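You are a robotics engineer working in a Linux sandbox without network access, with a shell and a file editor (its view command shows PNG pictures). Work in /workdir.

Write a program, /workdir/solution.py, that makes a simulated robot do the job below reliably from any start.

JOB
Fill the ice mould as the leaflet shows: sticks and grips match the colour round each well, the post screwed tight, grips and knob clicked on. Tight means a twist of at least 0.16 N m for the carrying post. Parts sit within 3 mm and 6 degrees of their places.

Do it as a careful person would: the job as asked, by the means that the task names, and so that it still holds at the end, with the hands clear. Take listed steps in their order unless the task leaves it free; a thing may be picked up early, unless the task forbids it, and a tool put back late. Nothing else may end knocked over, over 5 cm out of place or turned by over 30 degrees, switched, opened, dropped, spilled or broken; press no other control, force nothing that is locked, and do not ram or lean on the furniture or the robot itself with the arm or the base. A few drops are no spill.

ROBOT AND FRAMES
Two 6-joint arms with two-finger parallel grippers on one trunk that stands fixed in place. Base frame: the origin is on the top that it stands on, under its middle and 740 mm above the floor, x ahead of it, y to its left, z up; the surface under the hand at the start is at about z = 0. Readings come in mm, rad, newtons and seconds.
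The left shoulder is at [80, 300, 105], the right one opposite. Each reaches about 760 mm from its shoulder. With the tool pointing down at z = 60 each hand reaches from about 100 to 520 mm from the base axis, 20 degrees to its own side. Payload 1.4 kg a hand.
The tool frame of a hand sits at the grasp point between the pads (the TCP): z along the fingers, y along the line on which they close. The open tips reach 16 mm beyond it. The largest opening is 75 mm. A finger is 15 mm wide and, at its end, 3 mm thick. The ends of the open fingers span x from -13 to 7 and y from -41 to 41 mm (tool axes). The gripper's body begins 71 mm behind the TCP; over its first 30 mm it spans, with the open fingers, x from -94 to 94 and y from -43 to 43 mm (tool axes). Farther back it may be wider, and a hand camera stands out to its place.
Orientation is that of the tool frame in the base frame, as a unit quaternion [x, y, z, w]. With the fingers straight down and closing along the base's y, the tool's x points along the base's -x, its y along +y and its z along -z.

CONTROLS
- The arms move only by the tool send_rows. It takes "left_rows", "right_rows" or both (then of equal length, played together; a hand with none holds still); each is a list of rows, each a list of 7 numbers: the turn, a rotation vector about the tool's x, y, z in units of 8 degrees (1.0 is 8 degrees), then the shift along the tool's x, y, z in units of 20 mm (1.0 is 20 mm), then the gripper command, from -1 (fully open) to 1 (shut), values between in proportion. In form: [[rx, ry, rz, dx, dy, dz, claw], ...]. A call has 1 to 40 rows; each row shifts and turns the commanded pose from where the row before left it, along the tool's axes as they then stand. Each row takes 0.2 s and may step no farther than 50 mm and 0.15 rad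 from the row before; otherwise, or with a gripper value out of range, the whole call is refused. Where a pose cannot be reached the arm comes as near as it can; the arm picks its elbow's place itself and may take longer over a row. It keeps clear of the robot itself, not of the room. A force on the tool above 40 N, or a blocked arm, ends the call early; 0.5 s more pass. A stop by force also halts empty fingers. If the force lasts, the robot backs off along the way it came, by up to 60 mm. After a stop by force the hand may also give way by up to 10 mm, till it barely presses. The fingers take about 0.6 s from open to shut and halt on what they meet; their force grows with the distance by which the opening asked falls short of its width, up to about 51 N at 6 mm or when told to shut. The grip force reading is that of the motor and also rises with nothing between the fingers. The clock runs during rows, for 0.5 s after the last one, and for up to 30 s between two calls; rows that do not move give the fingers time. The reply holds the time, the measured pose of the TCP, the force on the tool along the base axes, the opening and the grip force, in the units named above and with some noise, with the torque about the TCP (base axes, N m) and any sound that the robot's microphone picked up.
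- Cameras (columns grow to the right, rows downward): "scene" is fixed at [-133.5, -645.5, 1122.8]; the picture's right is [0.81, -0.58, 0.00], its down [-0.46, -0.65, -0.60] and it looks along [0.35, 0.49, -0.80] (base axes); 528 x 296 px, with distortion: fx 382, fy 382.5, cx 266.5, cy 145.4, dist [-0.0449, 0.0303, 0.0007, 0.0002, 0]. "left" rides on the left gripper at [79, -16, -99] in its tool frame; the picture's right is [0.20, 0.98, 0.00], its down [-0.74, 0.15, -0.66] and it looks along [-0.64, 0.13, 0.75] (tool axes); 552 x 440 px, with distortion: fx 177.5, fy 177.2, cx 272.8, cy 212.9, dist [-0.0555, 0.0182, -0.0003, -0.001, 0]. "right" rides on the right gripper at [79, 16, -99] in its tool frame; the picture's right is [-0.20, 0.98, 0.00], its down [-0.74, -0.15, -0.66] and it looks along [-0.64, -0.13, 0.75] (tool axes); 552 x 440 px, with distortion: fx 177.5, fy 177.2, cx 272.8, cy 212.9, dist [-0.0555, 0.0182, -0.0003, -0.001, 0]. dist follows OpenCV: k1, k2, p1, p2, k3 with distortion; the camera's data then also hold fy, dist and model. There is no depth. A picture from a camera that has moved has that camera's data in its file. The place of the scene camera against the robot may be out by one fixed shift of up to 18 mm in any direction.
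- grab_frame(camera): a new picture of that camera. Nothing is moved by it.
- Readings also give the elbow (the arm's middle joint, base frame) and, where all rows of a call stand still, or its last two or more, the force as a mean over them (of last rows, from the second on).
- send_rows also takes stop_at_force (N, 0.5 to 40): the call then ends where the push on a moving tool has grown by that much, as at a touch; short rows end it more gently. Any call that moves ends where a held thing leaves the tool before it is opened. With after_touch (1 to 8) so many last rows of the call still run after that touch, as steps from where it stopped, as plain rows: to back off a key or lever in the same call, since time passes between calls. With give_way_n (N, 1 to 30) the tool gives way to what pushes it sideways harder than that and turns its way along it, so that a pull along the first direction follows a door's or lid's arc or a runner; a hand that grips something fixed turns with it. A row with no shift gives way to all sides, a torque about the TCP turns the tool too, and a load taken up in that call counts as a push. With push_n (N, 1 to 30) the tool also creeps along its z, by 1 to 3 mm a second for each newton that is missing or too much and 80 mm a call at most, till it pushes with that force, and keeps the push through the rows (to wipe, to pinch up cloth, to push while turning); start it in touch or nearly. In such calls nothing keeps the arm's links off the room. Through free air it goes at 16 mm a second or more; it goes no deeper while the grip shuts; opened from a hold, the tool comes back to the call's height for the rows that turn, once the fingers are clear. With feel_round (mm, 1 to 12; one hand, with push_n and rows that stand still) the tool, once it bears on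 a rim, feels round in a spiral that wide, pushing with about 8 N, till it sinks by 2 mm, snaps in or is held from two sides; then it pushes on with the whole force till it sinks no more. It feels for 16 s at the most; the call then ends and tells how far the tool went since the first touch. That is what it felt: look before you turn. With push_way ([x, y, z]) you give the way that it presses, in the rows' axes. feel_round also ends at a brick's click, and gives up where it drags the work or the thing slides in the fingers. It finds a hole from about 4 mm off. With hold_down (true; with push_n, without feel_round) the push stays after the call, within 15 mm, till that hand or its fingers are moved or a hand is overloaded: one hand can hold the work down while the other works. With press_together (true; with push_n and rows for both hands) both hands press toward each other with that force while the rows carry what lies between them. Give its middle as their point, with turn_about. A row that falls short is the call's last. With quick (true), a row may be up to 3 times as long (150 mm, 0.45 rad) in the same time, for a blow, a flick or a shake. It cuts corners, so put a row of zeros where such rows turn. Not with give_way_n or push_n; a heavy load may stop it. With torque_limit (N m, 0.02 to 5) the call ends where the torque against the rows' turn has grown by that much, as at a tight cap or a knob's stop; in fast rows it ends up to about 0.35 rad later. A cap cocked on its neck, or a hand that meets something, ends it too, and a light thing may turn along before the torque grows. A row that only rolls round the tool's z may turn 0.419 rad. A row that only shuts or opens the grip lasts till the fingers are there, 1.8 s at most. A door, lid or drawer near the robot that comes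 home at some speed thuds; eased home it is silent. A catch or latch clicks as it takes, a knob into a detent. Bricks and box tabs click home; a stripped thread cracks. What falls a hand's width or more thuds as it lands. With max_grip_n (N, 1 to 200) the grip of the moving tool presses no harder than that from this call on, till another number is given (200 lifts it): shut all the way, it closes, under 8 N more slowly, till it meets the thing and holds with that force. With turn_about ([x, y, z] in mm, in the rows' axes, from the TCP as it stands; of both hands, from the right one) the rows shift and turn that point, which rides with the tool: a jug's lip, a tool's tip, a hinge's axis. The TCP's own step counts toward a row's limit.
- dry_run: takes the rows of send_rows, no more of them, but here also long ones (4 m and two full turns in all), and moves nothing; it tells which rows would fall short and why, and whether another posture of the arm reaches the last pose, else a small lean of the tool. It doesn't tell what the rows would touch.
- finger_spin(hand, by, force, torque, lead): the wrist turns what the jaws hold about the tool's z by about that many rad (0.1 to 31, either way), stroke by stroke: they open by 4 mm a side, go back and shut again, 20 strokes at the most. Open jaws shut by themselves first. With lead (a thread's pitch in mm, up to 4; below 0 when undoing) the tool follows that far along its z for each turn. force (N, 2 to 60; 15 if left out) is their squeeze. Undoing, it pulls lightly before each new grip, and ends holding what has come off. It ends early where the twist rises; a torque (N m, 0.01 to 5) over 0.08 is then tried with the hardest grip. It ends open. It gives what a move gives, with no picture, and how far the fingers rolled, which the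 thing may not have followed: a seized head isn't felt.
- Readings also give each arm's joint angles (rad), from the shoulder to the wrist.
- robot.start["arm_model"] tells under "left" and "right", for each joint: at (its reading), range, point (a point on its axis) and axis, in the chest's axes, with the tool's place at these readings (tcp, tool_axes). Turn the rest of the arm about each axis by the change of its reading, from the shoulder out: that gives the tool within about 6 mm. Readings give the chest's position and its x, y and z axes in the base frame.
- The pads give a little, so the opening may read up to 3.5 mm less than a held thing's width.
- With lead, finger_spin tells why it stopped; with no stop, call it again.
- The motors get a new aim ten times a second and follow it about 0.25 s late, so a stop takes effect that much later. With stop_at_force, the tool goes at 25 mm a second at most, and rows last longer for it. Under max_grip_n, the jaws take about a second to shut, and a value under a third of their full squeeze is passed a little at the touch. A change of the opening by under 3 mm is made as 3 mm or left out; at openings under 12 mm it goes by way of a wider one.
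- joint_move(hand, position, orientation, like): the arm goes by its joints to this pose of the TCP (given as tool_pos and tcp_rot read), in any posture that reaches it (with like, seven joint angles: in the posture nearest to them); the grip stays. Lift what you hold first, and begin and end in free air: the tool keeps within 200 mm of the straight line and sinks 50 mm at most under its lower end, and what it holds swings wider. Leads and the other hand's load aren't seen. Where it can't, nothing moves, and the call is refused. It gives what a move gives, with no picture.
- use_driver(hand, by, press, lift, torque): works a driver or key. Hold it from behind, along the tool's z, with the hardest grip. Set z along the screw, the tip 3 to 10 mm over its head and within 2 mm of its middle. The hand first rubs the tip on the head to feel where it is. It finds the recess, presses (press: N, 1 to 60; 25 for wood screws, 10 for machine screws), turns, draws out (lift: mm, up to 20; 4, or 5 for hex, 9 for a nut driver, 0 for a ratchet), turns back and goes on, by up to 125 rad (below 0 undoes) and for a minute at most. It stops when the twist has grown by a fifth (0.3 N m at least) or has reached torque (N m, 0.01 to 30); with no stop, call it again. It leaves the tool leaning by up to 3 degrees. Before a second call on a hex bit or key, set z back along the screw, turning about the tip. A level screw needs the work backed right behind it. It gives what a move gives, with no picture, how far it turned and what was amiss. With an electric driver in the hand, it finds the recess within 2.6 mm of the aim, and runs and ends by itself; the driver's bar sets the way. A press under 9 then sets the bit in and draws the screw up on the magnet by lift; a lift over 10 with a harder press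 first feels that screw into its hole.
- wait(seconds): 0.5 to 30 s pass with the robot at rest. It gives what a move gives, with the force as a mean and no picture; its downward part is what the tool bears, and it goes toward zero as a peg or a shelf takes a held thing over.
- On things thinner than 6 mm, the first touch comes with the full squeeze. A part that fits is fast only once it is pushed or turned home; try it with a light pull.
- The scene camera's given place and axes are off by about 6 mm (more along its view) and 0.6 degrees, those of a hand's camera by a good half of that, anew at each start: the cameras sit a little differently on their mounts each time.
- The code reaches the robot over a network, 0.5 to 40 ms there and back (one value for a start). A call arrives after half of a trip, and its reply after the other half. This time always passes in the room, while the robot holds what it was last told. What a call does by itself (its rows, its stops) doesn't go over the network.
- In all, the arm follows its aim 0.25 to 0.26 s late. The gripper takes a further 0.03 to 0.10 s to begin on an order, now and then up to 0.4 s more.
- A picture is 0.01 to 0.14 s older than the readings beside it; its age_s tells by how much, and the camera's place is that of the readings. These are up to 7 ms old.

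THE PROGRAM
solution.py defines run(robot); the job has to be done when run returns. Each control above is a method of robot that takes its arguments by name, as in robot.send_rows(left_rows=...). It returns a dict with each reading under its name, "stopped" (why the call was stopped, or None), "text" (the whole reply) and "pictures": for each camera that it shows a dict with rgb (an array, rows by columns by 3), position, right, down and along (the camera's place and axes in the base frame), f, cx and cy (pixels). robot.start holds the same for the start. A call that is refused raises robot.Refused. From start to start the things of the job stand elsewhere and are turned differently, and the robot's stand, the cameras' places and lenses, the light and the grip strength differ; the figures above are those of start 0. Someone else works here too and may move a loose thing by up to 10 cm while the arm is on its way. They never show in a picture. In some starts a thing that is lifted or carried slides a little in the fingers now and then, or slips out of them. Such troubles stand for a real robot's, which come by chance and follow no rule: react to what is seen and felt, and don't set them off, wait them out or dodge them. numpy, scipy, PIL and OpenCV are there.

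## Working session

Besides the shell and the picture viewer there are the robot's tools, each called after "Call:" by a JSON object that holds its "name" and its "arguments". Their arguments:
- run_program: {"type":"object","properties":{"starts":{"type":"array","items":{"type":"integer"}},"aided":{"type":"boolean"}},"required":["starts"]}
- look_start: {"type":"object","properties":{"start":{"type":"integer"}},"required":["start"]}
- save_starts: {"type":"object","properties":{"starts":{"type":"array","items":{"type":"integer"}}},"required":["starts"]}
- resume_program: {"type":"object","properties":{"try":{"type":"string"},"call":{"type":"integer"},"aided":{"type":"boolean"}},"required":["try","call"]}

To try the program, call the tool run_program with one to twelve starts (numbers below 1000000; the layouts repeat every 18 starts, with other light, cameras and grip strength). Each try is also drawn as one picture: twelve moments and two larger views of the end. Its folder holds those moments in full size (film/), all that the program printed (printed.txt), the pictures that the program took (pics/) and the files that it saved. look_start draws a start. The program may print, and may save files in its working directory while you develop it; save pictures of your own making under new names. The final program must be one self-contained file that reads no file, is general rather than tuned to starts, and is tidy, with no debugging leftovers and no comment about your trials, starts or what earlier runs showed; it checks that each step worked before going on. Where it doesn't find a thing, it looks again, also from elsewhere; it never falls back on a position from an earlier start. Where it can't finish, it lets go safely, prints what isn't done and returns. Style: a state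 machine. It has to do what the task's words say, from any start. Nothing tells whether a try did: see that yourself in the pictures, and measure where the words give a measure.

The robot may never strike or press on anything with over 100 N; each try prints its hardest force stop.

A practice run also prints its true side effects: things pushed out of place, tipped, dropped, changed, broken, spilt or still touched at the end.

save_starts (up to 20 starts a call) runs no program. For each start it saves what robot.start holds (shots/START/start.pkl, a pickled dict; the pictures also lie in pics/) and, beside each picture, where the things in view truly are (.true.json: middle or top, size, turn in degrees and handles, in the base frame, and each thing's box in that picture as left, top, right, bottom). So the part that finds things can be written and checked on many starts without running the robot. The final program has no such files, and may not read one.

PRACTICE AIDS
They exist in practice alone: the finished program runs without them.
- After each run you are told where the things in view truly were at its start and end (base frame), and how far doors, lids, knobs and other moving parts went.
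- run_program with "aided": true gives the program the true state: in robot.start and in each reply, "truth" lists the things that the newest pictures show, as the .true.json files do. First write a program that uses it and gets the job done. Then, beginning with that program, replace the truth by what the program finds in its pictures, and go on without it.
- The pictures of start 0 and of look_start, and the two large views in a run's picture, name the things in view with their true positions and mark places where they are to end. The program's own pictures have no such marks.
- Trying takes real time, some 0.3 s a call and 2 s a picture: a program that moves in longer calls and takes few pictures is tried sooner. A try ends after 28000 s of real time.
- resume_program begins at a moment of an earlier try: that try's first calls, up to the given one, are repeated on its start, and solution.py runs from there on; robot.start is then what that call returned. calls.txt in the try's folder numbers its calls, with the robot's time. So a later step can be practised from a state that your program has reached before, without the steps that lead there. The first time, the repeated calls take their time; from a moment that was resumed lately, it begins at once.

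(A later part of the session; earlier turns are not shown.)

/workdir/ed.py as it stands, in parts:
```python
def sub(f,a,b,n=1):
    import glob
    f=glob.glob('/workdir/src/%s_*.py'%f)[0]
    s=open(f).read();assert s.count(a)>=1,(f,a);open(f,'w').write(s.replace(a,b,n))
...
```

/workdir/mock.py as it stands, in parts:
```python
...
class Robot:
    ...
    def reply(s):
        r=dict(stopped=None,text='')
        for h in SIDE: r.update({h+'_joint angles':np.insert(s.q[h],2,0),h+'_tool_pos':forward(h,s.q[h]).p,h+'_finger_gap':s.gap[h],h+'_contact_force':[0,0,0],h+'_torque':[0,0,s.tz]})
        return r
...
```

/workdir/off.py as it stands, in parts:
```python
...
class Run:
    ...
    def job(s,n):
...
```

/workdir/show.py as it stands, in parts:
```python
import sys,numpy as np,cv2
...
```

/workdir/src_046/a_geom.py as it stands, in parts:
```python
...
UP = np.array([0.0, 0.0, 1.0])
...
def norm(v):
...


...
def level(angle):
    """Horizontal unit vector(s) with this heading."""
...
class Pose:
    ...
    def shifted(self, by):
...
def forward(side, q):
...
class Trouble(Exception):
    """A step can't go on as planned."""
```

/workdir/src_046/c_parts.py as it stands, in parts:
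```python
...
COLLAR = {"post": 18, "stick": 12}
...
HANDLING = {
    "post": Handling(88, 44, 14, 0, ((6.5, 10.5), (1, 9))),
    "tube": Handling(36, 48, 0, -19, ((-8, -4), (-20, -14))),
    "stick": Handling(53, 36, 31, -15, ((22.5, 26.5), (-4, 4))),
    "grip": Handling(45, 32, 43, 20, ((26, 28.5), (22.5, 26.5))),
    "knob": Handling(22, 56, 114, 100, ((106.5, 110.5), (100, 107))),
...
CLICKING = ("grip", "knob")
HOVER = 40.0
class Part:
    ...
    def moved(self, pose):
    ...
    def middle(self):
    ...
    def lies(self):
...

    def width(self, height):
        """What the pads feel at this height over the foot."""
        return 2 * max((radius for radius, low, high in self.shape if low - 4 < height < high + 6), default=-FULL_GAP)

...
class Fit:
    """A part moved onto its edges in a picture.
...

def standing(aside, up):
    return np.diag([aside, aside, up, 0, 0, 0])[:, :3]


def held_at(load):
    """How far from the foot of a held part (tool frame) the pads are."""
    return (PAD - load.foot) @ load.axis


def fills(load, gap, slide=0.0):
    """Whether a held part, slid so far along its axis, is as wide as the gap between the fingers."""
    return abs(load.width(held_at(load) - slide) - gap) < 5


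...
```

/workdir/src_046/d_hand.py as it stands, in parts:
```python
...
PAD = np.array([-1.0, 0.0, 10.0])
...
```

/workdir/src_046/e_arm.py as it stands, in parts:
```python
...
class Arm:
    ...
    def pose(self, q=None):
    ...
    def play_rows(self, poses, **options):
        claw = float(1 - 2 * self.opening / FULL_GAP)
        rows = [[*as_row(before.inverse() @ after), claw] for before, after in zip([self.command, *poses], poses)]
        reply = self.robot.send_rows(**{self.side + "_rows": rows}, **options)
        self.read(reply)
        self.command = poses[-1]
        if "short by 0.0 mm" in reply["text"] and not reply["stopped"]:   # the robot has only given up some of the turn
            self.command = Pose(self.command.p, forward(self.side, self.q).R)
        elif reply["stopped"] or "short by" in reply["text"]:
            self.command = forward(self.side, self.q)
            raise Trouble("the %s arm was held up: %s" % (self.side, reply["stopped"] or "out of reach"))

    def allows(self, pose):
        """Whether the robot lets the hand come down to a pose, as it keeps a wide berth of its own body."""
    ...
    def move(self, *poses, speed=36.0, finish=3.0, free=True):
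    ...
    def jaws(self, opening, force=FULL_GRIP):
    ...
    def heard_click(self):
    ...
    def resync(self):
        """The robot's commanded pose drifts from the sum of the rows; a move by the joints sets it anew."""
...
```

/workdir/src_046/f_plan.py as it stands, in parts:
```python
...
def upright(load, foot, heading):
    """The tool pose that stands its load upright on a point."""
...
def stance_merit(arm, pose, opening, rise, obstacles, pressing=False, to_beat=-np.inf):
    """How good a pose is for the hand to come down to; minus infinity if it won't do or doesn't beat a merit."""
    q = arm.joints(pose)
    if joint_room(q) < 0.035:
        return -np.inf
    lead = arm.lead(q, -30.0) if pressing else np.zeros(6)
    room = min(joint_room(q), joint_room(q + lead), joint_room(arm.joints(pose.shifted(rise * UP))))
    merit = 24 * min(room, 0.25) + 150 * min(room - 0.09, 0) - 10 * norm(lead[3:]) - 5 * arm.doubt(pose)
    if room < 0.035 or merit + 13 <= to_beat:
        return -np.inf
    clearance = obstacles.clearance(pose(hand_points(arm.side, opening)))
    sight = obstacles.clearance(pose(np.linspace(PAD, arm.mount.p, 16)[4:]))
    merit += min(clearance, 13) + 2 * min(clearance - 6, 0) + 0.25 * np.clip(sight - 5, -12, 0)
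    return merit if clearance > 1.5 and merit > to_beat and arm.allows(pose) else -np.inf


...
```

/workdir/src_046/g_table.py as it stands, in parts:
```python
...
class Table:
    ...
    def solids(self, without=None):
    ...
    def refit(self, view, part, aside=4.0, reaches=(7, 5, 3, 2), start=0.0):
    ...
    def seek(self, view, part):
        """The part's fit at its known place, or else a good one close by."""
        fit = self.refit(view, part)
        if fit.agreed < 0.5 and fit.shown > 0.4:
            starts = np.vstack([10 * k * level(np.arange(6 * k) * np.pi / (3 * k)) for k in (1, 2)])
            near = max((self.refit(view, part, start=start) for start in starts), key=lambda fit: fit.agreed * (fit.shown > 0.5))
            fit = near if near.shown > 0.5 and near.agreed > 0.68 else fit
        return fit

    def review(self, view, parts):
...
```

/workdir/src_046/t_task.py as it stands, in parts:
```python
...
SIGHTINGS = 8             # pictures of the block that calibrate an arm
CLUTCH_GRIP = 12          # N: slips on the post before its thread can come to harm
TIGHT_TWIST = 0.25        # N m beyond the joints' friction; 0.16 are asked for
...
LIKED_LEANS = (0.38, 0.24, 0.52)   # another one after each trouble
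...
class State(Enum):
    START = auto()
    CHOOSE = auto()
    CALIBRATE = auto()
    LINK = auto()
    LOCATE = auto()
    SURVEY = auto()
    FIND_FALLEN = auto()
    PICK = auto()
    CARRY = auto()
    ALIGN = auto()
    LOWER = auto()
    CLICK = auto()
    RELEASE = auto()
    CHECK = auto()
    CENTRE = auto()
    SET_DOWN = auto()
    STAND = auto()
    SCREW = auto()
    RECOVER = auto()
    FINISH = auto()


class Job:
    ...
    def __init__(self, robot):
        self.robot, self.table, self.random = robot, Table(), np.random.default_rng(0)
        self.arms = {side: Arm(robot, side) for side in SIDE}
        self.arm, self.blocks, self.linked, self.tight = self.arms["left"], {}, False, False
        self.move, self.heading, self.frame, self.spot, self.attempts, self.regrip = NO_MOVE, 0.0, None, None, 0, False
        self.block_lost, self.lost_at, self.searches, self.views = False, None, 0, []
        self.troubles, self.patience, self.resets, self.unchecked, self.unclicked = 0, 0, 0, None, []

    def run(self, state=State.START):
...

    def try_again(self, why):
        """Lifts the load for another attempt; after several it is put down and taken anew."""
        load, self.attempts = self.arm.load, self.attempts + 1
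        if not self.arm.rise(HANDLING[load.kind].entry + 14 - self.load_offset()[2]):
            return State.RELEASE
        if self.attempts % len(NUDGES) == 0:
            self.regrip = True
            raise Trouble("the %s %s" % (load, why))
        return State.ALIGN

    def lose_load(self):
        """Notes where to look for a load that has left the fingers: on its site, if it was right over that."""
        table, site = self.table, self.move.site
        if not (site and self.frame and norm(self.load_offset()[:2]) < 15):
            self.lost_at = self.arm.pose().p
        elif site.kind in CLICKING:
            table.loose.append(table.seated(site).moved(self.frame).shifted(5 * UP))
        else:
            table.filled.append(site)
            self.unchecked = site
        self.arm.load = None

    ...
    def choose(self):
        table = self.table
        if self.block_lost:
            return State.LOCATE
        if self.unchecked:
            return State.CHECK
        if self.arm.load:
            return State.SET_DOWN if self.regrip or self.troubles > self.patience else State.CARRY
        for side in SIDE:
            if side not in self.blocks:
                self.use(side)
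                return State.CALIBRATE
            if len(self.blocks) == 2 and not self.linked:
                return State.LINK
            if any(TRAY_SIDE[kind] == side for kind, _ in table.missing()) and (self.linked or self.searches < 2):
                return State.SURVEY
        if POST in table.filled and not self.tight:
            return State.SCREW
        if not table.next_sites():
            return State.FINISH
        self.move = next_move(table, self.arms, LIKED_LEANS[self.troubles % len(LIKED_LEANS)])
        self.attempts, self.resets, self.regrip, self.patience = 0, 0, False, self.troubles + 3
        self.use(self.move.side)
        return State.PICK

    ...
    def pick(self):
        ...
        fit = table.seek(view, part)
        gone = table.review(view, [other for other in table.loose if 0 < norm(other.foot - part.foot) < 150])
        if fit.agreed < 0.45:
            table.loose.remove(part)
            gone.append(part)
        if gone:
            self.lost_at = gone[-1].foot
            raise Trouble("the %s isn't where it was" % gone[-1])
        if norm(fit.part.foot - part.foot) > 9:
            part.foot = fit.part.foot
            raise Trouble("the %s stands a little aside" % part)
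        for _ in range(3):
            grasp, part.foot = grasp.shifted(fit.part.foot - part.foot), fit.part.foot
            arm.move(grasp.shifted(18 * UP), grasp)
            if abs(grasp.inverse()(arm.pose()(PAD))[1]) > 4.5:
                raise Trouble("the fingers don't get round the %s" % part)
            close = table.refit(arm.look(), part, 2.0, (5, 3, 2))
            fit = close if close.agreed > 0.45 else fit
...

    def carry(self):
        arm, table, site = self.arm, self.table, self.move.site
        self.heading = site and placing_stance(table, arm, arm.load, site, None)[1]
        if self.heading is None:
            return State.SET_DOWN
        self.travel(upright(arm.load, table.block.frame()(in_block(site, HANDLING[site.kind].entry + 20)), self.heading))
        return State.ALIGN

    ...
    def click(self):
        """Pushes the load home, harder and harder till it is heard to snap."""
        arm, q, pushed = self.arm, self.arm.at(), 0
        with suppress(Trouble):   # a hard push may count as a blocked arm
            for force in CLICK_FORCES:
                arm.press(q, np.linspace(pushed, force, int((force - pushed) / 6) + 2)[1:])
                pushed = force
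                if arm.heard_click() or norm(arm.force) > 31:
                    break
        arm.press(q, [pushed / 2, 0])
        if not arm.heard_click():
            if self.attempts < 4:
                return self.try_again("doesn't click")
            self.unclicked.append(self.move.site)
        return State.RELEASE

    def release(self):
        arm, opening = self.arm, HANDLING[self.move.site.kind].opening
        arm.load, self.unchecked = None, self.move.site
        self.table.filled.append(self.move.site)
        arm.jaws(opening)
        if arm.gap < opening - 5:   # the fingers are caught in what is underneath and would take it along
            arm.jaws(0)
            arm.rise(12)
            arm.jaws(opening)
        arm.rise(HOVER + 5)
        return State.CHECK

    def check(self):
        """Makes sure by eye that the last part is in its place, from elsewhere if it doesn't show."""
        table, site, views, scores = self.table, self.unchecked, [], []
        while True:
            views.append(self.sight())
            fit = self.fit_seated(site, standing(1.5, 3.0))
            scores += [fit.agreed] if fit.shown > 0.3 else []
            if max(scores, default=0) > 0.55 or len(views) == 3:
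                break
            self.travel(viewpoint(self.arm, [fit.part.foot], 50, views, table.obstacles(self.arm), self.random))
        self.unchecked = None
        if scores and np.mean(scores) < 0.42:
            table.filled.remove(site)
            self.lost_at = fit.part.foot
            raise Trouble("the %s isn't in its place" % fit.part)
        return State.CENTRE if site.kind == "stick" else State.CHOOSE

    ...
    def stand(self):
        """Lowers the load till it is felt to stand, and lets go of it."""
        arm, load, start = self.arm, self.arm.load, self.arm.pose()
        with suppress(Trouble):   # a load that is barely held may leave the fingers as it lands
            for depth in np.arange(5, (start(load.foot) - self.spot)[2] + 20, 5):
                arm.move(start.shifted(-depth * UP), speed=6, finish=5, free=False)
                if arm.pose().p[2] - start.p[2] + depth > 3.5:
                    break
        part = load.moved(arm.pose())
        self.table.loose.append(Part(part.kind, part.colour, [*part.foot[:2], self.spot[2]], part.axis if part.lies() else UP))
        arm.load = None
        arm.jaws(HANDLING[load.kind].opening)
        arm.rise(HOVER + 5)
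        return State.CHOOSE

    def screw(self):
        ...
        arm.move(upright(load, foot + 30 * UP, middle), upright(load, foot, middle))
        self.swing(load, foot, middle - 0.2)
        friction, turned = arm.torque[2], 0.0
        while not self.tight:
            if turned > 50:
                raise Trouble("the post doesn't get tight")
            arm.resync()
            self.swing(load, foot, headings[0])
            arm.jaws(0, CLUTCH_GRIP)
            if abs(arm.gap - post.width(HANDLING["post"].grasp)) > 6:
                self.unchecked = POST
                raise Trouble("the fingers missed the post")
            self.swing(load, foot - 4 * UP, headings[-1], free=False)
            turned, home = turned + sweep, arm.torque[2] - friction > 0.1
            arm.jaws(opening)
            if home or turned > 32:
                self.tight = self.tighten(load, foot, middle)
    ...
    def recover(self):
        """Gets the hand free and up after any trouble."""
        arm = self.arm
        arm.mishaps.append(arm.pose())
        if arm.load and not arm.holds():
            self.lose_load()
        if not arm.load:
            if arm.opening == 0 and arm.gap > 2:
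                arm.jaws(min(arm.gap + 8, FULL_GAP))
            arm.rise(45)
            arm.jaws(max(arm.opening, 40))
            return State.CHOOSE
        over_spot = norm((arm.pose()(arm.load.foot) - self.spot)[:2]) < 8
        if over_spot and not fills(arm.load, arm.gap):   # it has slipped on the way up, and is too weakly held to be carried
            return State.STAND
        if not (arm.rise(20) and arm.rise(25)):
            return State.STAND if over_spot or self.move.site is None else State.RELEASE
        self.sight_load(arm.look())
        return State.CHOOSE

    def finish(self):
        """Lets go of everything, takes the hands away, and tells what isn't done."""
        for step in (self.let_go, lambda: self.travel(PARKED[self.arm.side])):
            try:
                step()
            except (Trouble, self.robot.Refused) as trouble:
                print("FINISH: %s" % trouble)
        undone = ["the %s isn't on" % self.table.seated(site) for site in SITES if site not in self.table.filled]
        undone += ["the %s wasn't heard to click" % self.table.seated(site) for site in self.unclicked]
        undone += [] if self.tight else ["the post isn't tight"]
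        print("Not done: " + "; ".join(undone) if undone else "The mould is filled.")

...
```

```bash
cd /workdir && export OMP_NUM_THREADS=1; cat ed.py; cat > e_now.py <<'E'
from ed import sub
sub('c','''def standing(aside, up):
    return np.diag([aside, aside, up, 0, 0, 0])[:, :3]
''','''def standing(aside, up):
    return np.diag([aside, aside, up, 0, 0, 0])[:, :3]


def leaning_fits(view, part, others):
    """The fits of a part that has tipped over in its collar, one way or another."""
    fits = []
    for way in level(np.arange(8) * np.pi / 4):
        guess = Part(part.kind, part.colour, part.foot, UP + 0.17 * way)
        turns = [[*np.cross(turn, guess.middle() - guess.foot), *turn] for turn in 0.05 * np.eye(3)[:2]]
        fits.append(Fit(view, guess, np.c_[standing(1.5, 1.0), np.transpose(turns)], others, COLLAR[part.kind], (7, 5, 3, 2)))
    return [fit for fit in fits if fit.part.leans()]
''')
sub('c','''    def width(self, height):''','''    def leans(self):
        return not self.lies() and norm(self.axis[:2]) > 0.1

    def width(self, height):''')
sub('g','''        """The part's fit at its known place, or else a good one close by."""
        fit = self.refit(view, part)
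        if fit.agreed < 0.5 and fit.shown > 0.4:
            starts = np.vstack([10 * k * level(np.arange(6 * k) * np.pi / (3 * k)) for k in (1, 2)])
            near = max((self.refit(view, part, start=start) for start in starts), key=lambda fit: fit.agreed * (fit.shown > 0.5))
            fit = near if near.shown > 0.5 and near.agreed > 0.68 else fit
        return fit
''','''        """The part's fit at its known place, or else a far better one: close by, or leaning in its collar."""
        fit = self.refit(view, part)
        if fit.agreed > 0.6 or fit.shown < 0.4:
            return fit
        starts = np.vstack([10 * k * level(np.arange(6 * k) * np.pi / (3 * k)) for k in (1, 2)])
        others = [self.refit(view, part, start=start) for start in starts]
        if part.kind in COLLAR and not part.lies():
            others += leaning_fits(view, part, self.solids(part))
        others = [other for other in others if other.shown > 0.5 and other.agreed > max(0.68, fit.agreed + 0.2)]
        return max([fit, *others], key=lambda fit: fit.agreed)
''')
sub('f','''    return merit if clearance > 1.5 and merit > to_beat and arm.allows(pose) else -np.inf
''','''    if clearance < 1.5 or merit <= to_beat or not arm.allows(pose) or (pressing and not arm.allows(arm.pose(q + lead))):
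        return -np.inf
    return merit
''')
sub('e','''            self.command = forward(self.side, self.q)
            raise Trouble(''','''            self.command = forward(self.side, self.q)
            if not reply["stopped"]:
                self.resync()
            raise Trouble(''')
sub('t','''    PICK = auto()
''','''    PICK = auto()
    STRAIGHTEN = auto()
''')
sub('t','''        if norm(fit.part.foot - part.foot) > 9:
''','''        if fit.part.leans():
            self.leaning = fit.part
            return State.STRAIGHTEN
        if norm(fit.part.foot - part.foot) > 9:
''')
sub('t','''    def carry(self):
''','''    def straighten(self):
        """Takes a part that leans in its collar lightly by its top, and sets it upright."""
        arm, part, grasp = self.arm, self.leaning, self.move.grasp
        top = grasp.shifted(part.foot + HANDLING[part.kind].grasp * part.axis - grasp(PAD))
        arm.move(top.shifted(HOVER * UP), top)
        arm.jaws(0, LIGHT_GRIP)
        arm.move(grasp, speed=6, free=False)
        arm.jaws(HANDLING[part.kind].opening)
        raise Trouble("the %s leaned in its collar, and has to be looked at anew" % part)

    def carry(self):
''')
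sub('t','''CLUTCH_GRIP = 12 ''','''LIGHT_GRIP = 12  ''')
sub('t','''arm.jaws(0, CLUTCH_GRIP)''','''arm.jaws(0, LIGHT_GRIP)''')
sub('t','''        self.block_lost, self.lost_at, self.searches, self.views = False, None, 0, []
        self.troubles, self.patience, self.resets, self.unchecked, self.unclicked = 0, 0, 0, None, []
''','''        self.block_lost, self.lost_at, self.searches, self.views, self.leaning = False, None, 0, [], None
        self.troubles, self.overcome, self.patience, self.resets, self.unchecked, self.unclicked = 0, 0, 0, 0, None, []
''')
sub('t','''LIKED_LEANS[self.troubles % len(LIKED_LEANS)]''','''LIKED_LEANS[(self.troubles - self.overcome) % len(LIKED_LEANS)]''')
sub('t','''        return State.CENTRE if site.kind''','''        self.overcome = self.troubles
        return State.CENTRE if site.kind''')
sub('t','''        """Notes where to look for a load that has left the fingers: on its site, if it was right over that."""
        table, site = self.table, self.move.site
        if not (site''','''        """Notes where to look for a load that has left the fingers: in its collar or on its site, if it was right over that."""
        table, site, load = self.table, self.move.site, self.arm.load
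        if load.kind in COLLAR and self.over_spot():
            table.loose.append(Part(load.kind, load.colour, self.spot))
        elif not (site''')
sub('t','''    def try_again(self, why):''','''    def over_spot(self):
        """Whether the load is right over the spot that it came from, or is to be stood on."""
        return norm((self.arm.pose()(self.arm.load.foot) - self.spot)[:2]) < 8

    def try_again(self, why):''')
sub('t','''        over_spot = norm((arm.pose()(arm.load.foot) - self.spot)[:2]) < 8
''','''        over_spot = self.over_spot()
''')
sub('t','''+ depth > 3.5:
                    break
        part = load.moved(arm.pose())
        self.table.loose.append(Part(part.kind, part.colour, [*part.foot[:2], self.spot[2]], part.axis if part.lies() else UP))
''','''+ depth > 7:
                    break
        part = load.moved(arm.pose())
        foot = self.spot if self.over_spot() else [*part.foot[:2], self.spot[2]]
        self.table.loose.append(Part(part.kind, part.colour, foot, part.axis if part.lies() else UP))
''')
sub('t','''        if not arm.heard_click():
            if self.attempts < 4:
                return self.try_again("doesn't click")
            self.unclicked.append(self.move.site)
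        return State.RELEASE
''','''        return State.RELEASE if arm.heard_click() or self.attempts > 3 else self.try_again("doesn't click")
''')
sub('t','''        self.table.filled.append(self.move.site)
        arm.jaws(opening)
''','''        self.table.filled.append(self.move.site)
        self.clicked[self.move.site] = arm.heard_click()
        arm.jaws(opening)
''')
sub('t','''self.unchecked, self.unclicked = 0, 0, 0, 0, None, []''','''self.unchecked, self.clicked = 0, 0, 0, 0, None, {}''')
sub('t','''for site in self.unclicked]''','''for site in self.table.filled
                   if site.kind in CLICKING and not self.clicked[site]]''')
E
python3 e_now.py; sed -n 60,129p src/z_dev.py; cat mk.sh
```

```text
def sub(f,a,b,n=1):
    import glob
    f=glob.glob('/workdir/src/%s_*.py'%f)[0]
    s=open(f).read();assert s.count(a)>=1,(f,a);open(f,'w').write(s.replace(a,b,n))
def between(f,a,b,new):
    import glob
    f=glob.glob('/workdir/src/%s_*.py'%f)[0]
    s=open(f).read();i=s.index(a);j=s.index(b,i+1) if b else len(s);open(f,'w').write(s[:i]+new+s[j:])
    def _jaws(s,*a): p=s.pose().p;jaws(s,*a);print('      #%d jaws'%s.robot.n,a,'gap',s.gap,'moved',s.pose().p-p,'F',s.force,'T',s.torque)
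    Arm.jaws=_jaws
    cal=Arm.calibrate
    def _cal(s,si,f):
        r=cal(s,si,f);print('      cal',len(si),'misfit %.2f'%r[1].max(),r[0].centre,'%.1f'%np.degrees(r[0].turn),s.offsets*1000,s.base(s.foot)[2].round(1));return r
    Arm.calibrate=_cal
    init=Fit.__init__
    def _init(s,view,part,*a,**k):
        init(s,view,part,*a,**k);fr=_sys._getframe(1);who=fr.f_code.co_name
        while who in('refit','seek'): fr=fr.f_back;who=fr.f_code.co_name
        if who=='fit_seated': fr=fr.f_back;who=fr.f_code.co_name
        if who in('pick','check','centre') or who=='review' and s.agreed<.5 and s.shown>.5: print('      fit[%s] %s shown %.2f agreed %.2f moved'%(who,part,s.shown,s.agreed),s.part.foot-part.foot)
    Fit.__init__=_init
    global fit_load
    fl=fit_load
    def fit_load(v,tool,load,so,settle,knocked):
        r=fl(v,tool,load,so,settle,knocked);d=r.foot-load.foot
        if norm(d)>0: print('      load moved along %.1f across %.1f y %.1f pivot %.1f'%(d@load.axis,d@np.cross([0,1,0],load.axis),d[1],np.degrees(np.cross(load.axis,r.axis)[1])))
        return r
    sf=Table.search_fallen
    def _sf(s,v): r=sf(s,v);print('      search_fallen %.2f'%r[0],r[1] and (str(r[1]),r[1].middle(),r[1].axis));return r
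    Table.search_fallen=_sf
    sight=Job.sight
    def _sight(s,**k):
        b=s.table.block;v=sight(s,**k);t=''
        if s.arm.load and s.move.site:
            f=s.arm.pose()(s.arm.load.foot);tr=_true(s,s.arm.load.kind,f);t='offset %s'%s.load_offset()+(' true-seen %s tilt %s'%(tr[0]-f,tr[1]) if tr else '')
        print('      #%d sight dblock'%s.robot.n,s.frame.p-b.centre,'tilt',(1000*s.frame.R[:2,2]).round(),t);return v
    Job.sight=_sight
    def wrapstate(st):
        fn=getattr(Job,st.name.lower())
        def f(s,*a):
            r=s.robot
            if _sys._getframe(1).f_code.co_name=='run':
                r.note('state',state=st.name,job=_dumps(s));m=s.move;x=''
                if st is State.PICK: x='%s %s at %s -> %s merit %.0f lean %.0f'%(m.side,m.part,m.part.foot,m.site or m.spot,m.merit,np.degrees(np.arccos(-m.grasp.R[2,2])))
                if st is not State.CHOOSE: print('#%d t=%.0f %s'%(r.n,r.t,st.name),x)
                if _CFG['stop'] and _CFG['stop'](s,st): return None
            o=fn(s,*a)
            if st is State.SURVEY:
                for p in s.table.loose: print('     ',p,p.foot)
            if st is State.FIND_FALLEN: p=s.table.loose[-1];print('      fallen',p,p.middle(),p.axis,_true(s,p.kind,p.foot))
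            if st is State.PICK: print('      load',s.arm.load.foot,s.arm.load.axis)
            if st is State.CHECK:
                p=s.table.seated(s.move.site or POST).moved(s.frame);tr=_true(s,p.kind,p.foot)
                if tr: print('      TRUE',tr[2],tr[0]-p.foot,'z',tr[0][2],'tilt',tr[1])
            return o
        setattr(Job,st.name.lower(),f)
    for st in State: wrapstate(st)
def _resumed(rec):
    name,n=_CFG['resume'];f=open(sorted(_glob.glob('/workdir/runs/%s*/rec.pkl'%name))[0],'rb');got=None
    while True:
        try: x=_pickle.load(f)
        except Exception: break
        if x[:2]==('note','state') and x[2]['n']==n and got is None: got=x[2]
    job=_loads(got['job'],rec);rec.n=n;st=State[got['state']]
    job.table.__dict__.setdefault('begun',True)
    for a in job.arms.values(): a.__dict__.setdefault('mishaps',[])
    for k,v in dict(spot=job.move.part.foot if job.move.part else None,unchecked=None,views=[],patience=job.troubles+3).items(): job.__dict__.setdefault(k,v)
    if _CFG['patch']: st=_CFG['patch'](job) or st
    job.run(st)
_run=globals().get('run')
def run(robot):
    import traceback
    t=_time.time();rec=_Rec(robot);out=_sys.stdout;_sys.stdout=open('log.txt','w',buffering=1);_instrument()
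    try: _resumed(rec) if _CFG['resume'] else _run(rec)
    except Exception: traceback.print_exc(file=_sys.stdout)
    finally:
        _sys.stdout=out;L=open('log.txt').read().split('\n');print('\n'.join([l[:150] for l in L if re.match(r'[A-Z_]+: |Not done|The mould|\w*Error',l)][-12:]))
        print('real %.0f s, cpu %.0f s, %d calls, sim %.0f s'%(_time.time()-t,_time.process_time(),rec.n,rec.t))
#!/bin/bash
# mk.sh final | dev ['python appended, e.g. _CFG["stop"]=...']
cd /workdir
cat src/[a-s]_*.py > lib.py
case "$1" in
 final) cat lib.py src/t_task.py > solution.py;;
 dev) cat lib.py src/t_task.py src/z_dev.py > solution.py; echo "$2" >> solution.py;;
 *) cat lib.py "$@" src/z_dev.py > solution.py;;
esac
cat lib.py src/t_task.py src/z_dev.py > whole.py
python3 -m py_compile solution.py
```

```bash
cd /workdir && export OMP_NUM_THREADS=1; python3 - <<'E'
from ed import sub
sub('z',"views=[],patience","views=[],overcome=0,leaning=None,clicked={s:True for s in job.table.filled},patience")
E
./mk.sh dev '_CFG["resume"]=("046_start164",75);_CFG["stop"]=lambda j,s:s is State.SCREW or j.troubles>8'; python3 - <<'E'
from off import *
R=Run('046_start164');print([(s['n'],s['state']) for s in R.states if 60<s['n']<90])
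R=Run('046_start146');print([(s['n'],s['state']) for s in R.states if 700<s['n']<740])
E
sed -n 70,80p runs/046_start164/calls.txt
```

```text
[(64, 'CHOOSE'), (65, 'PICK'), (72, 'RECOVER'), (72, 'STAND'), (75, 'CHOOSE'), (75, 'PICK'), (78, 'RECOVER'), (80, 'CHOOSE'), (81, 'PICK'), (84, 'RECOVER'), (86, 'CHOOSE'), (86, 'SURVEY')]
[(703, 'CLICK'), (705, 'RELEASE'), (707, 'CHECK'), (708, 'CHOOSE'), (711, 'PICK'), (719, 'CARRY'), (722, 'ALIGN'), (725, 'LOWER'), (728, 'CLICK'), (732, 'RELEASE'), (734, 'RECOVER'), (736, 'CHOOSE'), (736, 'CHECK'), (737, 'CHOOSE')]
70 100.4 s grab_frame
71 101.4 s send_rows
72 103.4 s send_rows
73 104.3 s send_rows
74 105.6 s send_rows
75 107.1 s send_rows
76 107.9 s joint_move
77 111.2 s send_rows
78 111.2 s grab_frame
79 113.2 s send_rows
80 113.9 s send_rows
```

Call:
{"name": "resume_program", "arguments": {"try": "046_start164", "call": 75, "aided": true}}

```text
start 164: the program ran to its end; ended at 111 s after 3 calls; force stops 0; side effects: none; picture: runs/047_start164/film.png
truly, at the start (base frame, mm): freezer block middle [255.0, -143.0, 22.0], turned -86.0 degrees; mould tube middle [162.0, 185.0, 29.0], turned -90.0 degrees; cucumber stick middle [297.0, 35.0, 34.0], turned -90.0 degrees; mould tube middle [162.0, 110.0, 29.0], turned -90.0 degrees; carrot stick middle [297.0, 185.0, 34.0], turned -90.0 degrees; mould tube middle [162.0, 35.0, 29.0], turned -90.0 degrees; beetroot stick middle [357.0, 110.0, 34.0], turned -90.0 degrees; mould tube middle [222.0, 185.0, 29.0], turned -90.0 degrees; cucumber stick middle [357.0, 185.0, 34.0], turned -90.0 degrees; mould tube middle [222.0, 110.0, 29.0], turned -90.0 degrees; carrot stick middle [357.0, 35.0, 34.0], turned -90.0 degrees; mould tube middle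 [222.0, 35.0, 29.0], turned -90.0 degrees; beetroot stick middle [297.0, 110.0, 34.0], turned -90.0 degrees; carrying post middle [345.0, -384.0, 61.0], turned -92.0 degrees; carrying knob middle [342.0, -479.0, 20.0], turned -92.0 degrees; orange grip middle [161.0, -503.0, 29.0], turned -92.0 degrees
truly, at the end (base frame, mm): freezer block middle [255.0, -143.0, 22.0], turned -86.0 degrees; mould tube middle [162.0, 185.0, 29.0], turned -90.0 degrees; cucumber stick middle [297.0, 35.0, 34.0], turned -90.0 degrees; mould tube middle [162.0, 110.0, 29.0], turned -90.0 degrees; carrot stick middle [297.0, 185.0, 34.0], turned -90.0 degrees; mould tube middle [162.0, 35.0, 29.0], turned -90.0 degrees; beetroot stick middle [357.0, 110.0, 34.0], turned -90.0 degrees; mould tube middle [222.0, 185.0, 29.0], turned -90.0 degrees; cucumber stick middle [357.0, 185.0, 34.0], turned -90.0 degrees; mould tube middle [222.0, 110.0, 29.0], turned -90.0 degrees; carrot stick middle [357.0, 35.0, 34.0], turned -90.0 degrees; mould tube middle [222.0, 35.0, 29.0], turned -90.0 degrees; beetroot stick middle [297.0, 110.0, 34.0], turned -90.0 degrees; carrying post middle [345.0, -393.0, 62.0], turned -92.0 degrees; carrying knob middle [342.0, -479.0, 20.0], turned -92.0 degrees; green grip middle [224.0, -430.0, 29.0], turned -92.0 degrees
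AttributeError: 'NoneType' object has no attribute 'foot'
real 6 s, cpu 2 s, 78 calls, sim 111 s
```

```bash
cd /workdir && cat runs/047_start164/log.txt | tail -20
```

```text
      fit[review] knob shown 0.58 agreed 0.49 moved [-6.35 -8.92  0.64]
      fit[review] knob shown 0.55 agreed 0.20 moved [ 5.25 -5.9   0.46]
      fit[review] knob shown 0.52 agreed 0.36 moved [-3.53 -9.54  0.73]
      fit[review] knob shown 0.81 agreed 0.20 moved [ -4.05 -10.31   0.71]
      fit[review] knob shown 0.82 agreed 0.19 moved [-1.46 -1.99  0.13]
      fit[review] knob shown 0.82 agreed 0.16 moved [-4.31  1.25 -0.12]
      fit[review] knob shown 0.64 agreed 0.34 moved [  3.62 -12.54   1.15]
Traceback (most recent call last):
  File "solution.py", line 2208, in run
    try: _resumed(rec) if _CFG['resume'] else _run(rec)
         ~~~~~~~~^^^^^
  File "solution.py", line 2203, in _resumed
    job.run(st)
    ~~~~~~~^^^^
  File "solution.py", line 1565, in run
    state = getattr(self, state.name.lower())()
  File "solution.py", line 2185, in f
    if st is State.PICK: print('      load',s.arm.load.foot,s.arm.load.axis)
                                            ^^^^^^^^^^^^^^^
AttributeError: 'NoneType' object has no attribute 'foot'
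```

```bash
cd /workdir && export OMP_NUM_THREADS=1; python3 - <<'E'
from ed import sub
sub('z',"if st is State.PICK: print('      load'","if st is State.PICK and s.arm.load: print('      load'")
sub('z',"or who=='review' and s.agreed<.5 and s.shown>.5:","or who=='review' and s.agreed<.5 and s.shown>.5 and not a[-1] is None and _sys._getframe(2).f_lineno==_sys._getframe(2).f_code.co_firstlineno+2:")
E
./mk.sh dev '_CFG["resume"]=("046_start164",75);_CFG["stop"]=lambda j,s:s is State.SCREW or j.troubles>8'
```

```text
(no output)
```

Call:
{"name": "resume_program", "arguments": {"try": "046_start164", "call": 75, "aided": true}}

```text
start 164: the program ran to its end; ended at 143 s after 32 calls; force stops 0; side effects: none; picture: runs/048_start164/film.png
truly, at the start (base frame, mm): freezer block middle [255.0, -143.0, 22.0], turned -86.0 degrees; mould tube middle [162.0, 185.0, 29.0], turned -90.0 degrees; cucumber stick middle [297.0, 35.0, 34.0], turned -90.0 degrees; mould tube middle [162.0, 110.0, 29.0], turned -90.0 degrees; carrot stick middle [297.0, 185.0, 34.0], turned -90.0 degrees; mould tube middle [162.0, 35.0, 29.0], turned -90.0 degrees; beetroot stick middle [357.0, 110.0, 34.0], turned -90.0 degrees; mould tube middle [222.0, 185.0, 29.0], turned -90.0 degrees; cucumber stick middle [357.0, 185.0, 34.0], turned -90.0 degrees; mould tube middle [222.0, 110.0, 29.0], turned -90.0 degrees; carrot stick middle [357.0, 35.0, 34.0], turned -90.0 degrees; mould tube middle [222.0, 35.0, 29.0], turned -90.0 degrees; beetroot stick middle [297.0, 110.0, 34.0], turned -90.0 degrees; carrying post middle [345.0, -384.0, 61.0], turned -92.0 degrees; carrying knob middle [342.0, -479.0, 20.0], turned -92.0 degrees; orange grip middle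 [161.0, -503.0, 29.0], turned -92.0 degrees
truly, at the end (base frame, mm): freezer block middle [255.0, -143.0, 22.0], turned -86.0 degrees; mould tube middle [162.0, 185.0, 29.0], turned -90.0 degrees; cucumber stick middle [297.0, 35.0, 34.0], turned -90.0 degrees; mould tube middle [162.0, 110.0, 29.0], turned -90.0 degrees; carrot stick middle [297.0, 185.0, 34.0], turned -90.0 degrees; mould tube middle [162.0, 35.0, 29.0], turned -90.0 degrees; beetroot stick middle [357.0, 110.0, 34.0], turned -90.0 degrees; mould tube middle [222.0, 185.0, 29.0], turned -90.0 degrees; cucumber stick middle [357.0, 185.0, 34.0], turned -90.0 degrees; mould tube middle [222.0, 110.0, 29.0], turned -90.0 degrees; carrot stick middle [357.0, 35.0, 34.0], turned -90.0 degrees; mould tube middle [222.0, 35.0, 29.0], turned -90.0 degrees; beetroot stick middle [297.0, 110.0, 34.0], turned -90.0 degrees; carrying post middle [255.0, -143.0, 90.0], turned -21.0 degrees; green grip middle [224.0, -430.0, 29.0], turned -92.0 degrees; orange grip middle [161.0, -503.0, 29.0], turned -92.0 degrees
STRAIGHTEN: the post leaned in its collar, and has to be looked at anew
real 55 s, cpu 3 s, 107 calls, sim 143 s
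```

```bash
cd /workdir && cut -c1-170 runs/048_start164/log.txt | head -70
```

```text
#75 t=0 PICK right post at [ 348.18 -384.76    4.7 ] -> Site(kind='post', well=None) merit 18 lean 14
      fit[pick] post shown 1.00 agreed 0.44 moved [-7.25  2.85 -0.56]
      fit[pick] post shown 0.99 agreed 0.44 moved [2.45 3.48 0.34]
      fit[pick] post shown 1.00 agreed 0.46 moved [ 7.07 -3.38  0.95]
      fit[pick] post shown 1.00 agreed 0.46 moved [-2.81 -3.94 -0.25]
      fit[pick] post shown 1.00 agreed 0.47 moved [ 2.21  4.37 -0.61]
      fit[pick] post shown 1.00 agreed 0.71 moved [-1.78 -2.05  0.9 ]
      fit[pick] post shown 0.96 agreed 0.24 moved [ 6.77 -3.38  0.54]
      fit[pick] post shown 0.97 agreed 0.26 moved [-3.21  3.96 -0.58]
      fit[pick] post shown 1.00 agreed 0.38 moved [-4.38  2.24 -0.27]
      fit[pick] post shown 1.00 agreed 0.42 moved [ 2.65 -0.48  0.57]
      fit[pick] post shown 1.00 agreed 0.33 moved [-2.99  3.96  0.19]
      fit[pick] post shown 1.00 agreed 0.31 moved [ 1.1  -4.5  -0.28]
      fit[pick] post shown 1.00 agreed 0.31 moved [ 3.83  1.87 -0.51]
      fit[pick] post shown 1.00 agreed 0.16 moved [ 1.36 -1.9  -0.15]
      fit[pick] post shown 1.00 agreed 0.22 moved [1.58 2.09 0.46]
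      fit[pick] post shown 1.00 agreed 0.72 moved [3.27 6.12 0.48]
      fit[pick] post shown 1.00 agreed 0.65 moved [-6.49  5.15  0.3 ]
      fit[pick] post shown 0.91 agreed 0.34 moved [ 5.15 -0.49  0.23]
      fit[pick] post shown 0.91 agreed 0.25 moved [ 2.45  3.15 -0.11]
#78 t=111 STRAIGHTEN 
      #80 jaws (0, 12) gap 28.4 moved [ 1.    0.88 -2.25] F [0.  2.1 1.7] T [-0.05  0.14 -0.1 ]
      #81 follow* err [-1.94 -2.2  -1.71] rot 18 F [-7.6 -0.3 -3.5] T [ 0.06 -0.08  0.07] gap 27.4
      #82 jaws (44,) gap 44.4 moved [0.26 0.17 0.09] F [-4.4 -0.7 -2.7] T [ 0.02 -0.05  0.1 ]
STRAIGHTEN: the post leaned in its collar, and has to be looked at anew
#82 t=119 RECOVER 
      #83 follow* err [ 0.23  0.14 -0.52] rot 1 F [-6.3  0.7 -3.7] T [-0.03 -0.12  0.  ] gap 44.4
      #84 jaws (44,) gap 44.4 moved [-0.38  0.1   0.4 ] F [-6.1  2.4 -4.2] T [-0.05 -0.12  0.02]
#85 t=121 PICK right post at [ 348.18 -384.76    4.7 ] -> Site(kind='post', well=None) merit 19 lean 30
      fit[pick] post shown 1.00 agreed 0.83 moved [-5.76  3.16  0.53]
      fit[pick] post shown 1.00 agreed 0.72 moved [-0.42  0.25  0.96]
      #91 jaws (0,) gap 27.1 moved [0.2  0.04 0.05] F [-1.1 -0.2  5.2] T [0.1  0.15 0.13]
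      #92 follow* err [ 1.17 -0.07  1.71] rot 6 F [-0.5 -1.  -5.9] T [-0.01 -0.08 -0.02] gap 27.1
      load moved along -0.1 across 1.5 y -0.9 pivot -0.0
      load [40.89 -0.94 84.65] [-0.5  -0.   -0.87]
#93 t=129 CARRY 
#96 t=134 ALIGN 
      #97 sight dblock [0.41 0.37 0.5 ] tilt [-0. -2.] offset [-0.45  0.63 33.93] true-seen [ 0.14  0.31 -1.43] tilt 1
      #99 sight dblock [0.1  0.39 0.42] tilt [-1. -3.] offset [ 0.5   1.48 20.53] true-seen [-0.08 -0.06 -1.95] tilt 1
      #101 sight dblock [-0.12  0.05  0.29] tilt [ 0. -2.] offset [ 0.1   0.73 20.64] true-seen [ 0.58  0.45 -1.93] tilt 1
#101 t=137 LOWER 
      #102 follow* err [0.1  0.09 0.98] rot 4 F [4.9 2.7 2.2] T [-0.09  0.15  0.02] gap 27.1
      #103 sight dblock [0.1  0.11 0.38] tilt [-1. -3.] offset [0.04 0.35 7.41] true-seen [-0.18 -0.27 -1.79] tilt 1
      #104 follow* err [ 0.01 -0.01  2.98] rot 3 F [-0.8 -2.5  8. ] T [0.24 0.3  0.04] gap 26.9
#104 t=140 RELEASE 
      #105 jaws (44,) gap 43.9 moved [ 0.15 -0.58  0.16] F [ 0.  -0.2  0.4] T [0.01 0.03 0.  ]
      #106 follow* err [ 0.34 -0.29 -0.54] rot 4 F [-3.7 -0.7 -4.3] T [ 0.08 -0.14  0.06] gap 43.9
#106 t=143 CHECK 
      #107 sight dblock [-0.55 -0.47  0.12] tilt [ 2. -1.] 
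      fit[check] post shown 1.00 agreed 0.70 moved [-0.4  -0.06  3.27]
      TRUE carrying post [0.   0.   2.88] z 33.0 tilt 0
#107 t=143 SCREW 
```

```bash
cd /workdir && export OMP_NUM_THREADS=1; python3 - <<'E'
from ed import sub
sub('z',"if who in('pick','check','centre') or who=='review' and s.agreed<.5 and s.shown>.5 and not a[-1] is None and _sys._getframe(2).f_lineno==_sys._getframe(2).f_code.co_firstlineno+2:",
 "f2=_sys._getframe(2)\n        if f2.f_code.co_name=='seek' and f2.f_lineno!=f2.f_code.co_firstlineno+2: return\n        if who in('pick','check','centre') or who=='review' and s.agreed<.5 and s.shown>.5:")
E
sed -n 20,32p src/z_dev.py; ./mk.sh dev '_CFG["resume"]=("046_start146",728);_CFG["stop"]=lambda j,s:j.robot.n>800 or j.troubles>8'
```

```text
class _Rec:
    def __init__(s,robot):
        s._r=robot;s.start=robot.start;s.Refused=robot.Refused;s.f=open('rec.pkl','wb');s.n=0;s.dt=[];_pickle.dump(('start',{},robot.start),s.f);s.truth=robot.start.get('truth');s.t=0;s.last=None
    def note(s,tag,**kw): _pickle.dump(('note',tag,dict(kw,n=s.n)),s.f);s.f.flush()
    def __getattr__(s,name):
        fn=getattr(s._r,name)
        def call(**kw):
            t=_time.time();r=fn(**kw);s.dt.append((name,_time.time()-t,r.get('time')));s.n+=1;_pickle.dump((name,kw,r),s.f);s.f.flush();s.t=r.get('time') or s.t
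            if r.get('truth'): s.truth=r['truth']
            ex=[l for l in r.get('text','').split('\n') if l and not l.startswith(('left_','right_','chest','time','taken','head')) and 'joints allow' not in l]
            if name!='dry_run' and (ex or r.get('stopped')): print('   #%d %s:'%(s.n,name),r.get('stopped'),ex)
            return r
        return call
```

Call:
{"name": "resume_program", "arguments": {"try": "046_start146", "call": 728, "aided": true}}

```text
start 146: the program ran to its end; ended at 884 s after 83 calls; force stops 0; side effects: im grip0 is still touched; picture: runs/049_start146/film.png
truly, at the start (base frame, mm): freezer block middle [255.0, -143.0, 22.0], turned -86.0 degrees; mould tube middle [162.0, 185.0, 29.0], turned -90.0 degrees; cucumber stick middle [297.0, 35.0, 34.0], turned -90.0 degrees; mould tube middle [162.0, 110.0, 29.0], turned -90.0 degrees; carrot stick middle [297.0, 185.0, 34.0], turned -90.0 degrees; mould tube middle [162.0, 35.0, 29.0], turned -90.0 degrees; beetroot stick middle [357.0, 110.0, 34.0], turned -90.0 degrees; mould tube middle [222.0, 185.0, 29.0], turned -90.0 degrees; cucumber stick middle [357.0, 185.0, 34.0], turned -90.0 degrees; mould tube middle [222.0, 110.0, 29.0], turned -90.0 degrees; carrot stick middle [357.0, 35.0, 34.0], turned -90.0 degrees; mould tube middle [222.0, 35.0, 29.0], turned -90.0 degrees; beetroot stick middle [297.0, 110.0, 34.0], turned -90.0 degrees; carrying post middle [345.0, -384.0, 61.0], turned -92.0 degrees; carrying knob middle [342.0, -479.0, 20.0], turned -92.0 degrees; green grip middle [224.0, -430.0, 29.0], turned -92.0 degrees
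truly, at the end (base frame, mm): freezer block middle [255.0, -143.0, 22.0], turned -86.0 degrees; mould tube middle [202.0, -178.0, 35.0], turned -126.0 degrees; cucumber stick middle [251.0, -80.0, 44.0], turned -104.0 degrees; mould tube middle [308.0, -107.0, 35.0], turned -169.0 degrees; carrot stick middle [313.0, -171.0, 44.0], turned -172.0 degrees; mould tube middle [260.0, -207.0, 35.0], turned -105.0 degrees; beetroot stick middle [308.0, -106.0, 44.0], turned -122.0 degrees; mould tube middle [313.0, -170.0, 35.0], turned 148.0 degrees; cucumber stick middle [259.0, -208.0, 44.0], turned -118.0 degrees; mould tube middle [198.0, -115.0, 35.0], turned -96.0 degrees; carrot stick middle [197.0, -116.0, 44.0], turned -116.0 degrees; mould tube middle [251.0, -79.0, 35.0], turned -94.0 degrees; beetroot stick middle [202.0, -180.0, 44.0], turned -119.0 degrees; carrying post middle [255.0, -143.0, 85.0], turned -14.0 degrees; carrying knob middle [342.0, -479.0, 20.0], turned -92.0 degrees; green grip middle [257.0, -205.0, 116.0], turned -27.0 degrees

real 153 s, cpu 7 s, 811 calls, sim 884 s
```

```bash
cd /workdir && cut -c1-200 runs/049_start146/log.txt | head -90
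```

```text
#728 t=0 CLICK 
   #729 send_rows: None ["right hand out of reach, approached as far as the arm can: row 3 (row 3: the arm would meet the robot's body; short by 13.0 mm and 0.052 rad)"]
      #731 press 0 [-0.01  0.11  0.33] F [ 0.5 -0.7  1.2] T [0.   0.04 0.07] 
      #732 follow* err [-0.42 -0.29 -0.76] rot 2 F [-2.9 -3.  -4.9] T [ 0.08 -0.06 -0.04] gap 16.1
#732 t=821 ALIGN 
      #733 sight dblock [-0.13 -0.58 -0.23] tilt [5. 1.] offset [-0.51  1.25 56.31] true-seen [-1.11 -1.35 -1.35] tilt 1
      #735 sight dblock [ 0.61 -0.3   0.11] tilt [3. 1.] offset [-0.29 -0.3  48.23] true-seen [-0.51 -0.85 -1.5 ] tilt 0
      #737 sight dblock [-0.12  0.01 -0.06] tilt [ 3. -2.] offset [-0.1   0.52 48.91] true-seen [-1.02 -1.37 -1.07] tilt 0
#737 t=824 LOWER 
      #738 follow* err [0.06 0.94 0.34] rot 5 F [2.6 0.1 3.7] T [-0.06  0.17  0.09] gap 16.1
      #739 sight dblock [0.41 0.26 0.04] tilt [2. 0.] offset [-0.36  1.81 26.41] true-seen [-1.25 -0.73 -1.53] tilt 1
      #740 follow* err [0.03 0.55 0.8 ] rot 4 F [-1.6  0.3  3.8] T [-0.11  0.09 -0.01] gap 16.1
#740 t=828 CLICK 
   #741 send_rows: None ["right hand out of reach, approached as far as the arm can: row 3 (row 3: the arm would meet the robot's body; short by 14.0 mm and 0.052 rad)"]
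      #743 press 0 [-0.57 -0.01  0.32] F [-0.1  0.1  1.4] T [-0.08  0.03 -0.01] 
      #744 follow* err [ 0.15 -0.78 -1.63] rot 6 F [-2.4 -2.8 -5.1] T [ 0.09 -0.05 -0.04] gap 16.1
#744 t=832 ALIGN 
      #745 sight dblock [-0.43 -0.39  0.07] tilt [1. 1.] offset [ 0.06  1.07 55.32] true-seen [-1.34 -0.9  -1.46] tilt 0
      #747 sight dblock [ 0.21 -0.17 -0.09] tilt [2. 1.] offset [ 0.12 -0.52 48.36] true-seen [-0.71 -0.47 -1.35] tilt 0
      #749 sight dblock [ 0.26  0.27 -0.04] tilt [ 1. -0.] offset [ 1.74  0.37 48.41] true-seen [-0.51 -0.5  -1.41] tilt 1
#749 t=835 LOWER 
      #750 follow* err [-0.54  0.82  0.65] rot 2 F [ 2.5 -0.9  3.5] T [-0.07  0.15  0.09] gap 16.1
      #751 sight dblock [-0.16  0.27  0.05] tilt [3. 1.] offset [ 0.99  1.56 26.48] true-seen [-0.39 -0.93 -1.66] tilt 0
      #752 follow* err [-0.35  0.4   1.13] rot 2 F [-0.6  2.1  3.3] T [-0.13  0.16 -0.12] gap 16.1
#752 t=838 CLICK 
   #753 send_rows: None ["right hand out of reach, approached as far as the arm can: row 3 (row 3: the arm would meet the robot's body; short by 13.0 mm and 0.052 rad)"]
      #755 press 0 [-1.11  0.67 -0.06] F [ 0.6 -1.2  0. ] T [-0.08 -0.04  0.02] 
      #756 follow* err [ 1.09  0.43 -2.23] rot 3 F [-1.8 -2.3 -4.6] T [ 0.06 -0.11 -0.01] gap 16.1
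#756 t=843 ALIGN 
      #757 sight dblock [-0.86  0.4  -0.02] tilt [3. 0.] offset [ 1.49  2.52 54.84] true-seen [-1.33 -0.58 -0.95] tilt 0
      load moved along -0.5 across 1.8 y -0.4 pivot -2.5
      #759 sight dblock [ 0.86 -0.49 -0.02] tilt [ 2. -2.] offset [-1.09  4.27 47.55] true-seen [-1.73 -2.17 -0.72] tilt 0
      load moved along 0.5 across -1.3 y 0.0 pivot 1.8
      #761 sight dblock [-0.24 -0.24 -0.25] tilt [3. 1.] offset [-0.17  1.92 49.99] true-seen [-0.61  0.23 -1.91] tilt 3
#761 t=846 LOWER 
      #762 follow* err [-0.36  0.24  4.46] rot 12 F [1.9 1.7 5.8] T [-0.14  0.1   0.05] gap 16.1
      #763 sight dblock [-0.24  0.79 -0.28] tilt [5. 0.] offset [ 0.45  2.68 30.44] true-seen [-1.46 -1.16 -1.44] tilt 1
      ROCK grip
      #764 follow* err [ 0.23 -1.14 -0.32] rot 11 F [-2.2 -3.4 -4.3] T [ 0.12 -0.01 -0.03] gap 16.1
      #765 sight dblock [ 0.64 -0.71 -0.16] tilt [2. 0.] offset [ 0.94  0.92 25.6 ] true-seen [-1.05 -0.36 -1.57] tilt 1
      #766 follow* err [ 0.99 -0.74  1.04] rot 3 F [1.2 3.3 5.7] T [-0.2   0.01  0.05] gap 16.1
#766 t=852 CLICK 
   #767 send_rows: None ["right hand out of reach, approached as far as the arm can: row 3 (row 3: the arm would meet the robot's body; short by 7.0 mm and 0.035 rad)"]
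      #769 press 0 [-0.4   0.52  0.21] F [ 0.4 -0.8  2.5] T [-0.02 -0.04  0.02] 
      #770 follow* err [-0.4  -0.32 -1.37] rot 3 F [-0.7 -3.2 -4.6] T [ 0.09 -0.15  0.03] gap 16.1
#770 t=856 ALIGN 
      #771 sight dblock [-0.54  0.09  0.16] tilt [-1.  2.] offset [ 1.35  2.49 55.56] true-seen [-0.96 -0.71 -1.58] tilt 1
      #773 sight dblock [ 0.47 -0.   -0.15] tilt [ 4. -1.] offset [-4.04 -1.52 49.61] true-seen [-0.63 -0.3  -1.71] tilt 1
      load moved along 0.5 across -1.4 y 0.0 pivot 2.0
      #775 sight dblock [0.02 0.08 0.05] tilt [ 2. -0.] offset [-0.36  1.   49.15] true-seen [ 0.02  0.03 -2.34] tilt 1
#775 t=860 LOWER 
      #776 follow* err [ 0.13 -0.42  1.01] rot 2 F [2.8 1.  2.9] T [-0.12  0.03  0.05] gap 16.1
      #777 sight dblock [-0.74  0.42 -0.35] tilt [ 4. -0.] offset [-0.15  0.91 27.34] true-seen [-1.11 -0.82 -2.21] tilt 2
      #778 follow* err [ 0.94 -0.38  1.6 ] rot 5 F [ 3.  -0.2  5.3] T [-0.16  0.16  0.11] gap 16.1
#778 t=863 CLICK 
   #779 send_rows: None ["right hand out of reach, approached as far as the arm can: row 3 (row 3: the arm would meet the robot's body; short by 18.0 mm and 0.07 rad)"]
      #781 press 0 [ 0.29 -0.28  0.05] F [0.7 0.3 2.3] T [-0.08  0.13  0.01] 
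#781 t=866 RELEASE 
      #782 jaws (32,) gap 32.1 moved [0.1  0.04 0.1 ] F [0.9 1.  0.2] T [-0.04  0.03 -0.02]
      #783 follow* err [ 1.94 -1.62 -0.5 ] rot 8 F [-4.  -1.3 -3.9] T [ 0.11 -0.06 -0.05] gap 32.1
#783 t=869 CHECK 
      #784 sight dblock [ 0.08 -0.14 -0.09] tilt [3. 1.] 
      fit[check] orange grip shown 1.00 agreed 0.84 moved [0.58 0.89 4.7 ]
      TRUE orange grip [0.18 1.05 1.97] z 52.0 tilt 0
#791 t=869 PICK right green grip at [ 221.68 -430.54    3.63] -> Site(kind='grip', well=5) merit 18 lean 22
      fit[pick] green grip shown 1.00 agreed 0.90 moved [ 0.68 -1.42  0.43]
      fit[pick] green grip shown 0.81 agreed 0.90 moved [ 0.24 -0.11  0.32]
      #797 jaws (0,) gap 16.1 moved [ 1.18 -0.81  0.41] F [0.7 4.1 4.9] T [-0.06  0.2  -0.12]
      #798 follow* err [ 0.58 -0.41  0.77] rot 4 F [ 1.7  1.2 -4.7] T [-0.08 -0.07 -0.05] gap 16.1
      load moved along 0.6 across 0.6 y -0.2 pivot -0.0
      load [15.29 -0.46 50.71] [-0.38  0.01 -0.93]
#799 t=879 CARRY 
#811 t=884 ALIGN 
```

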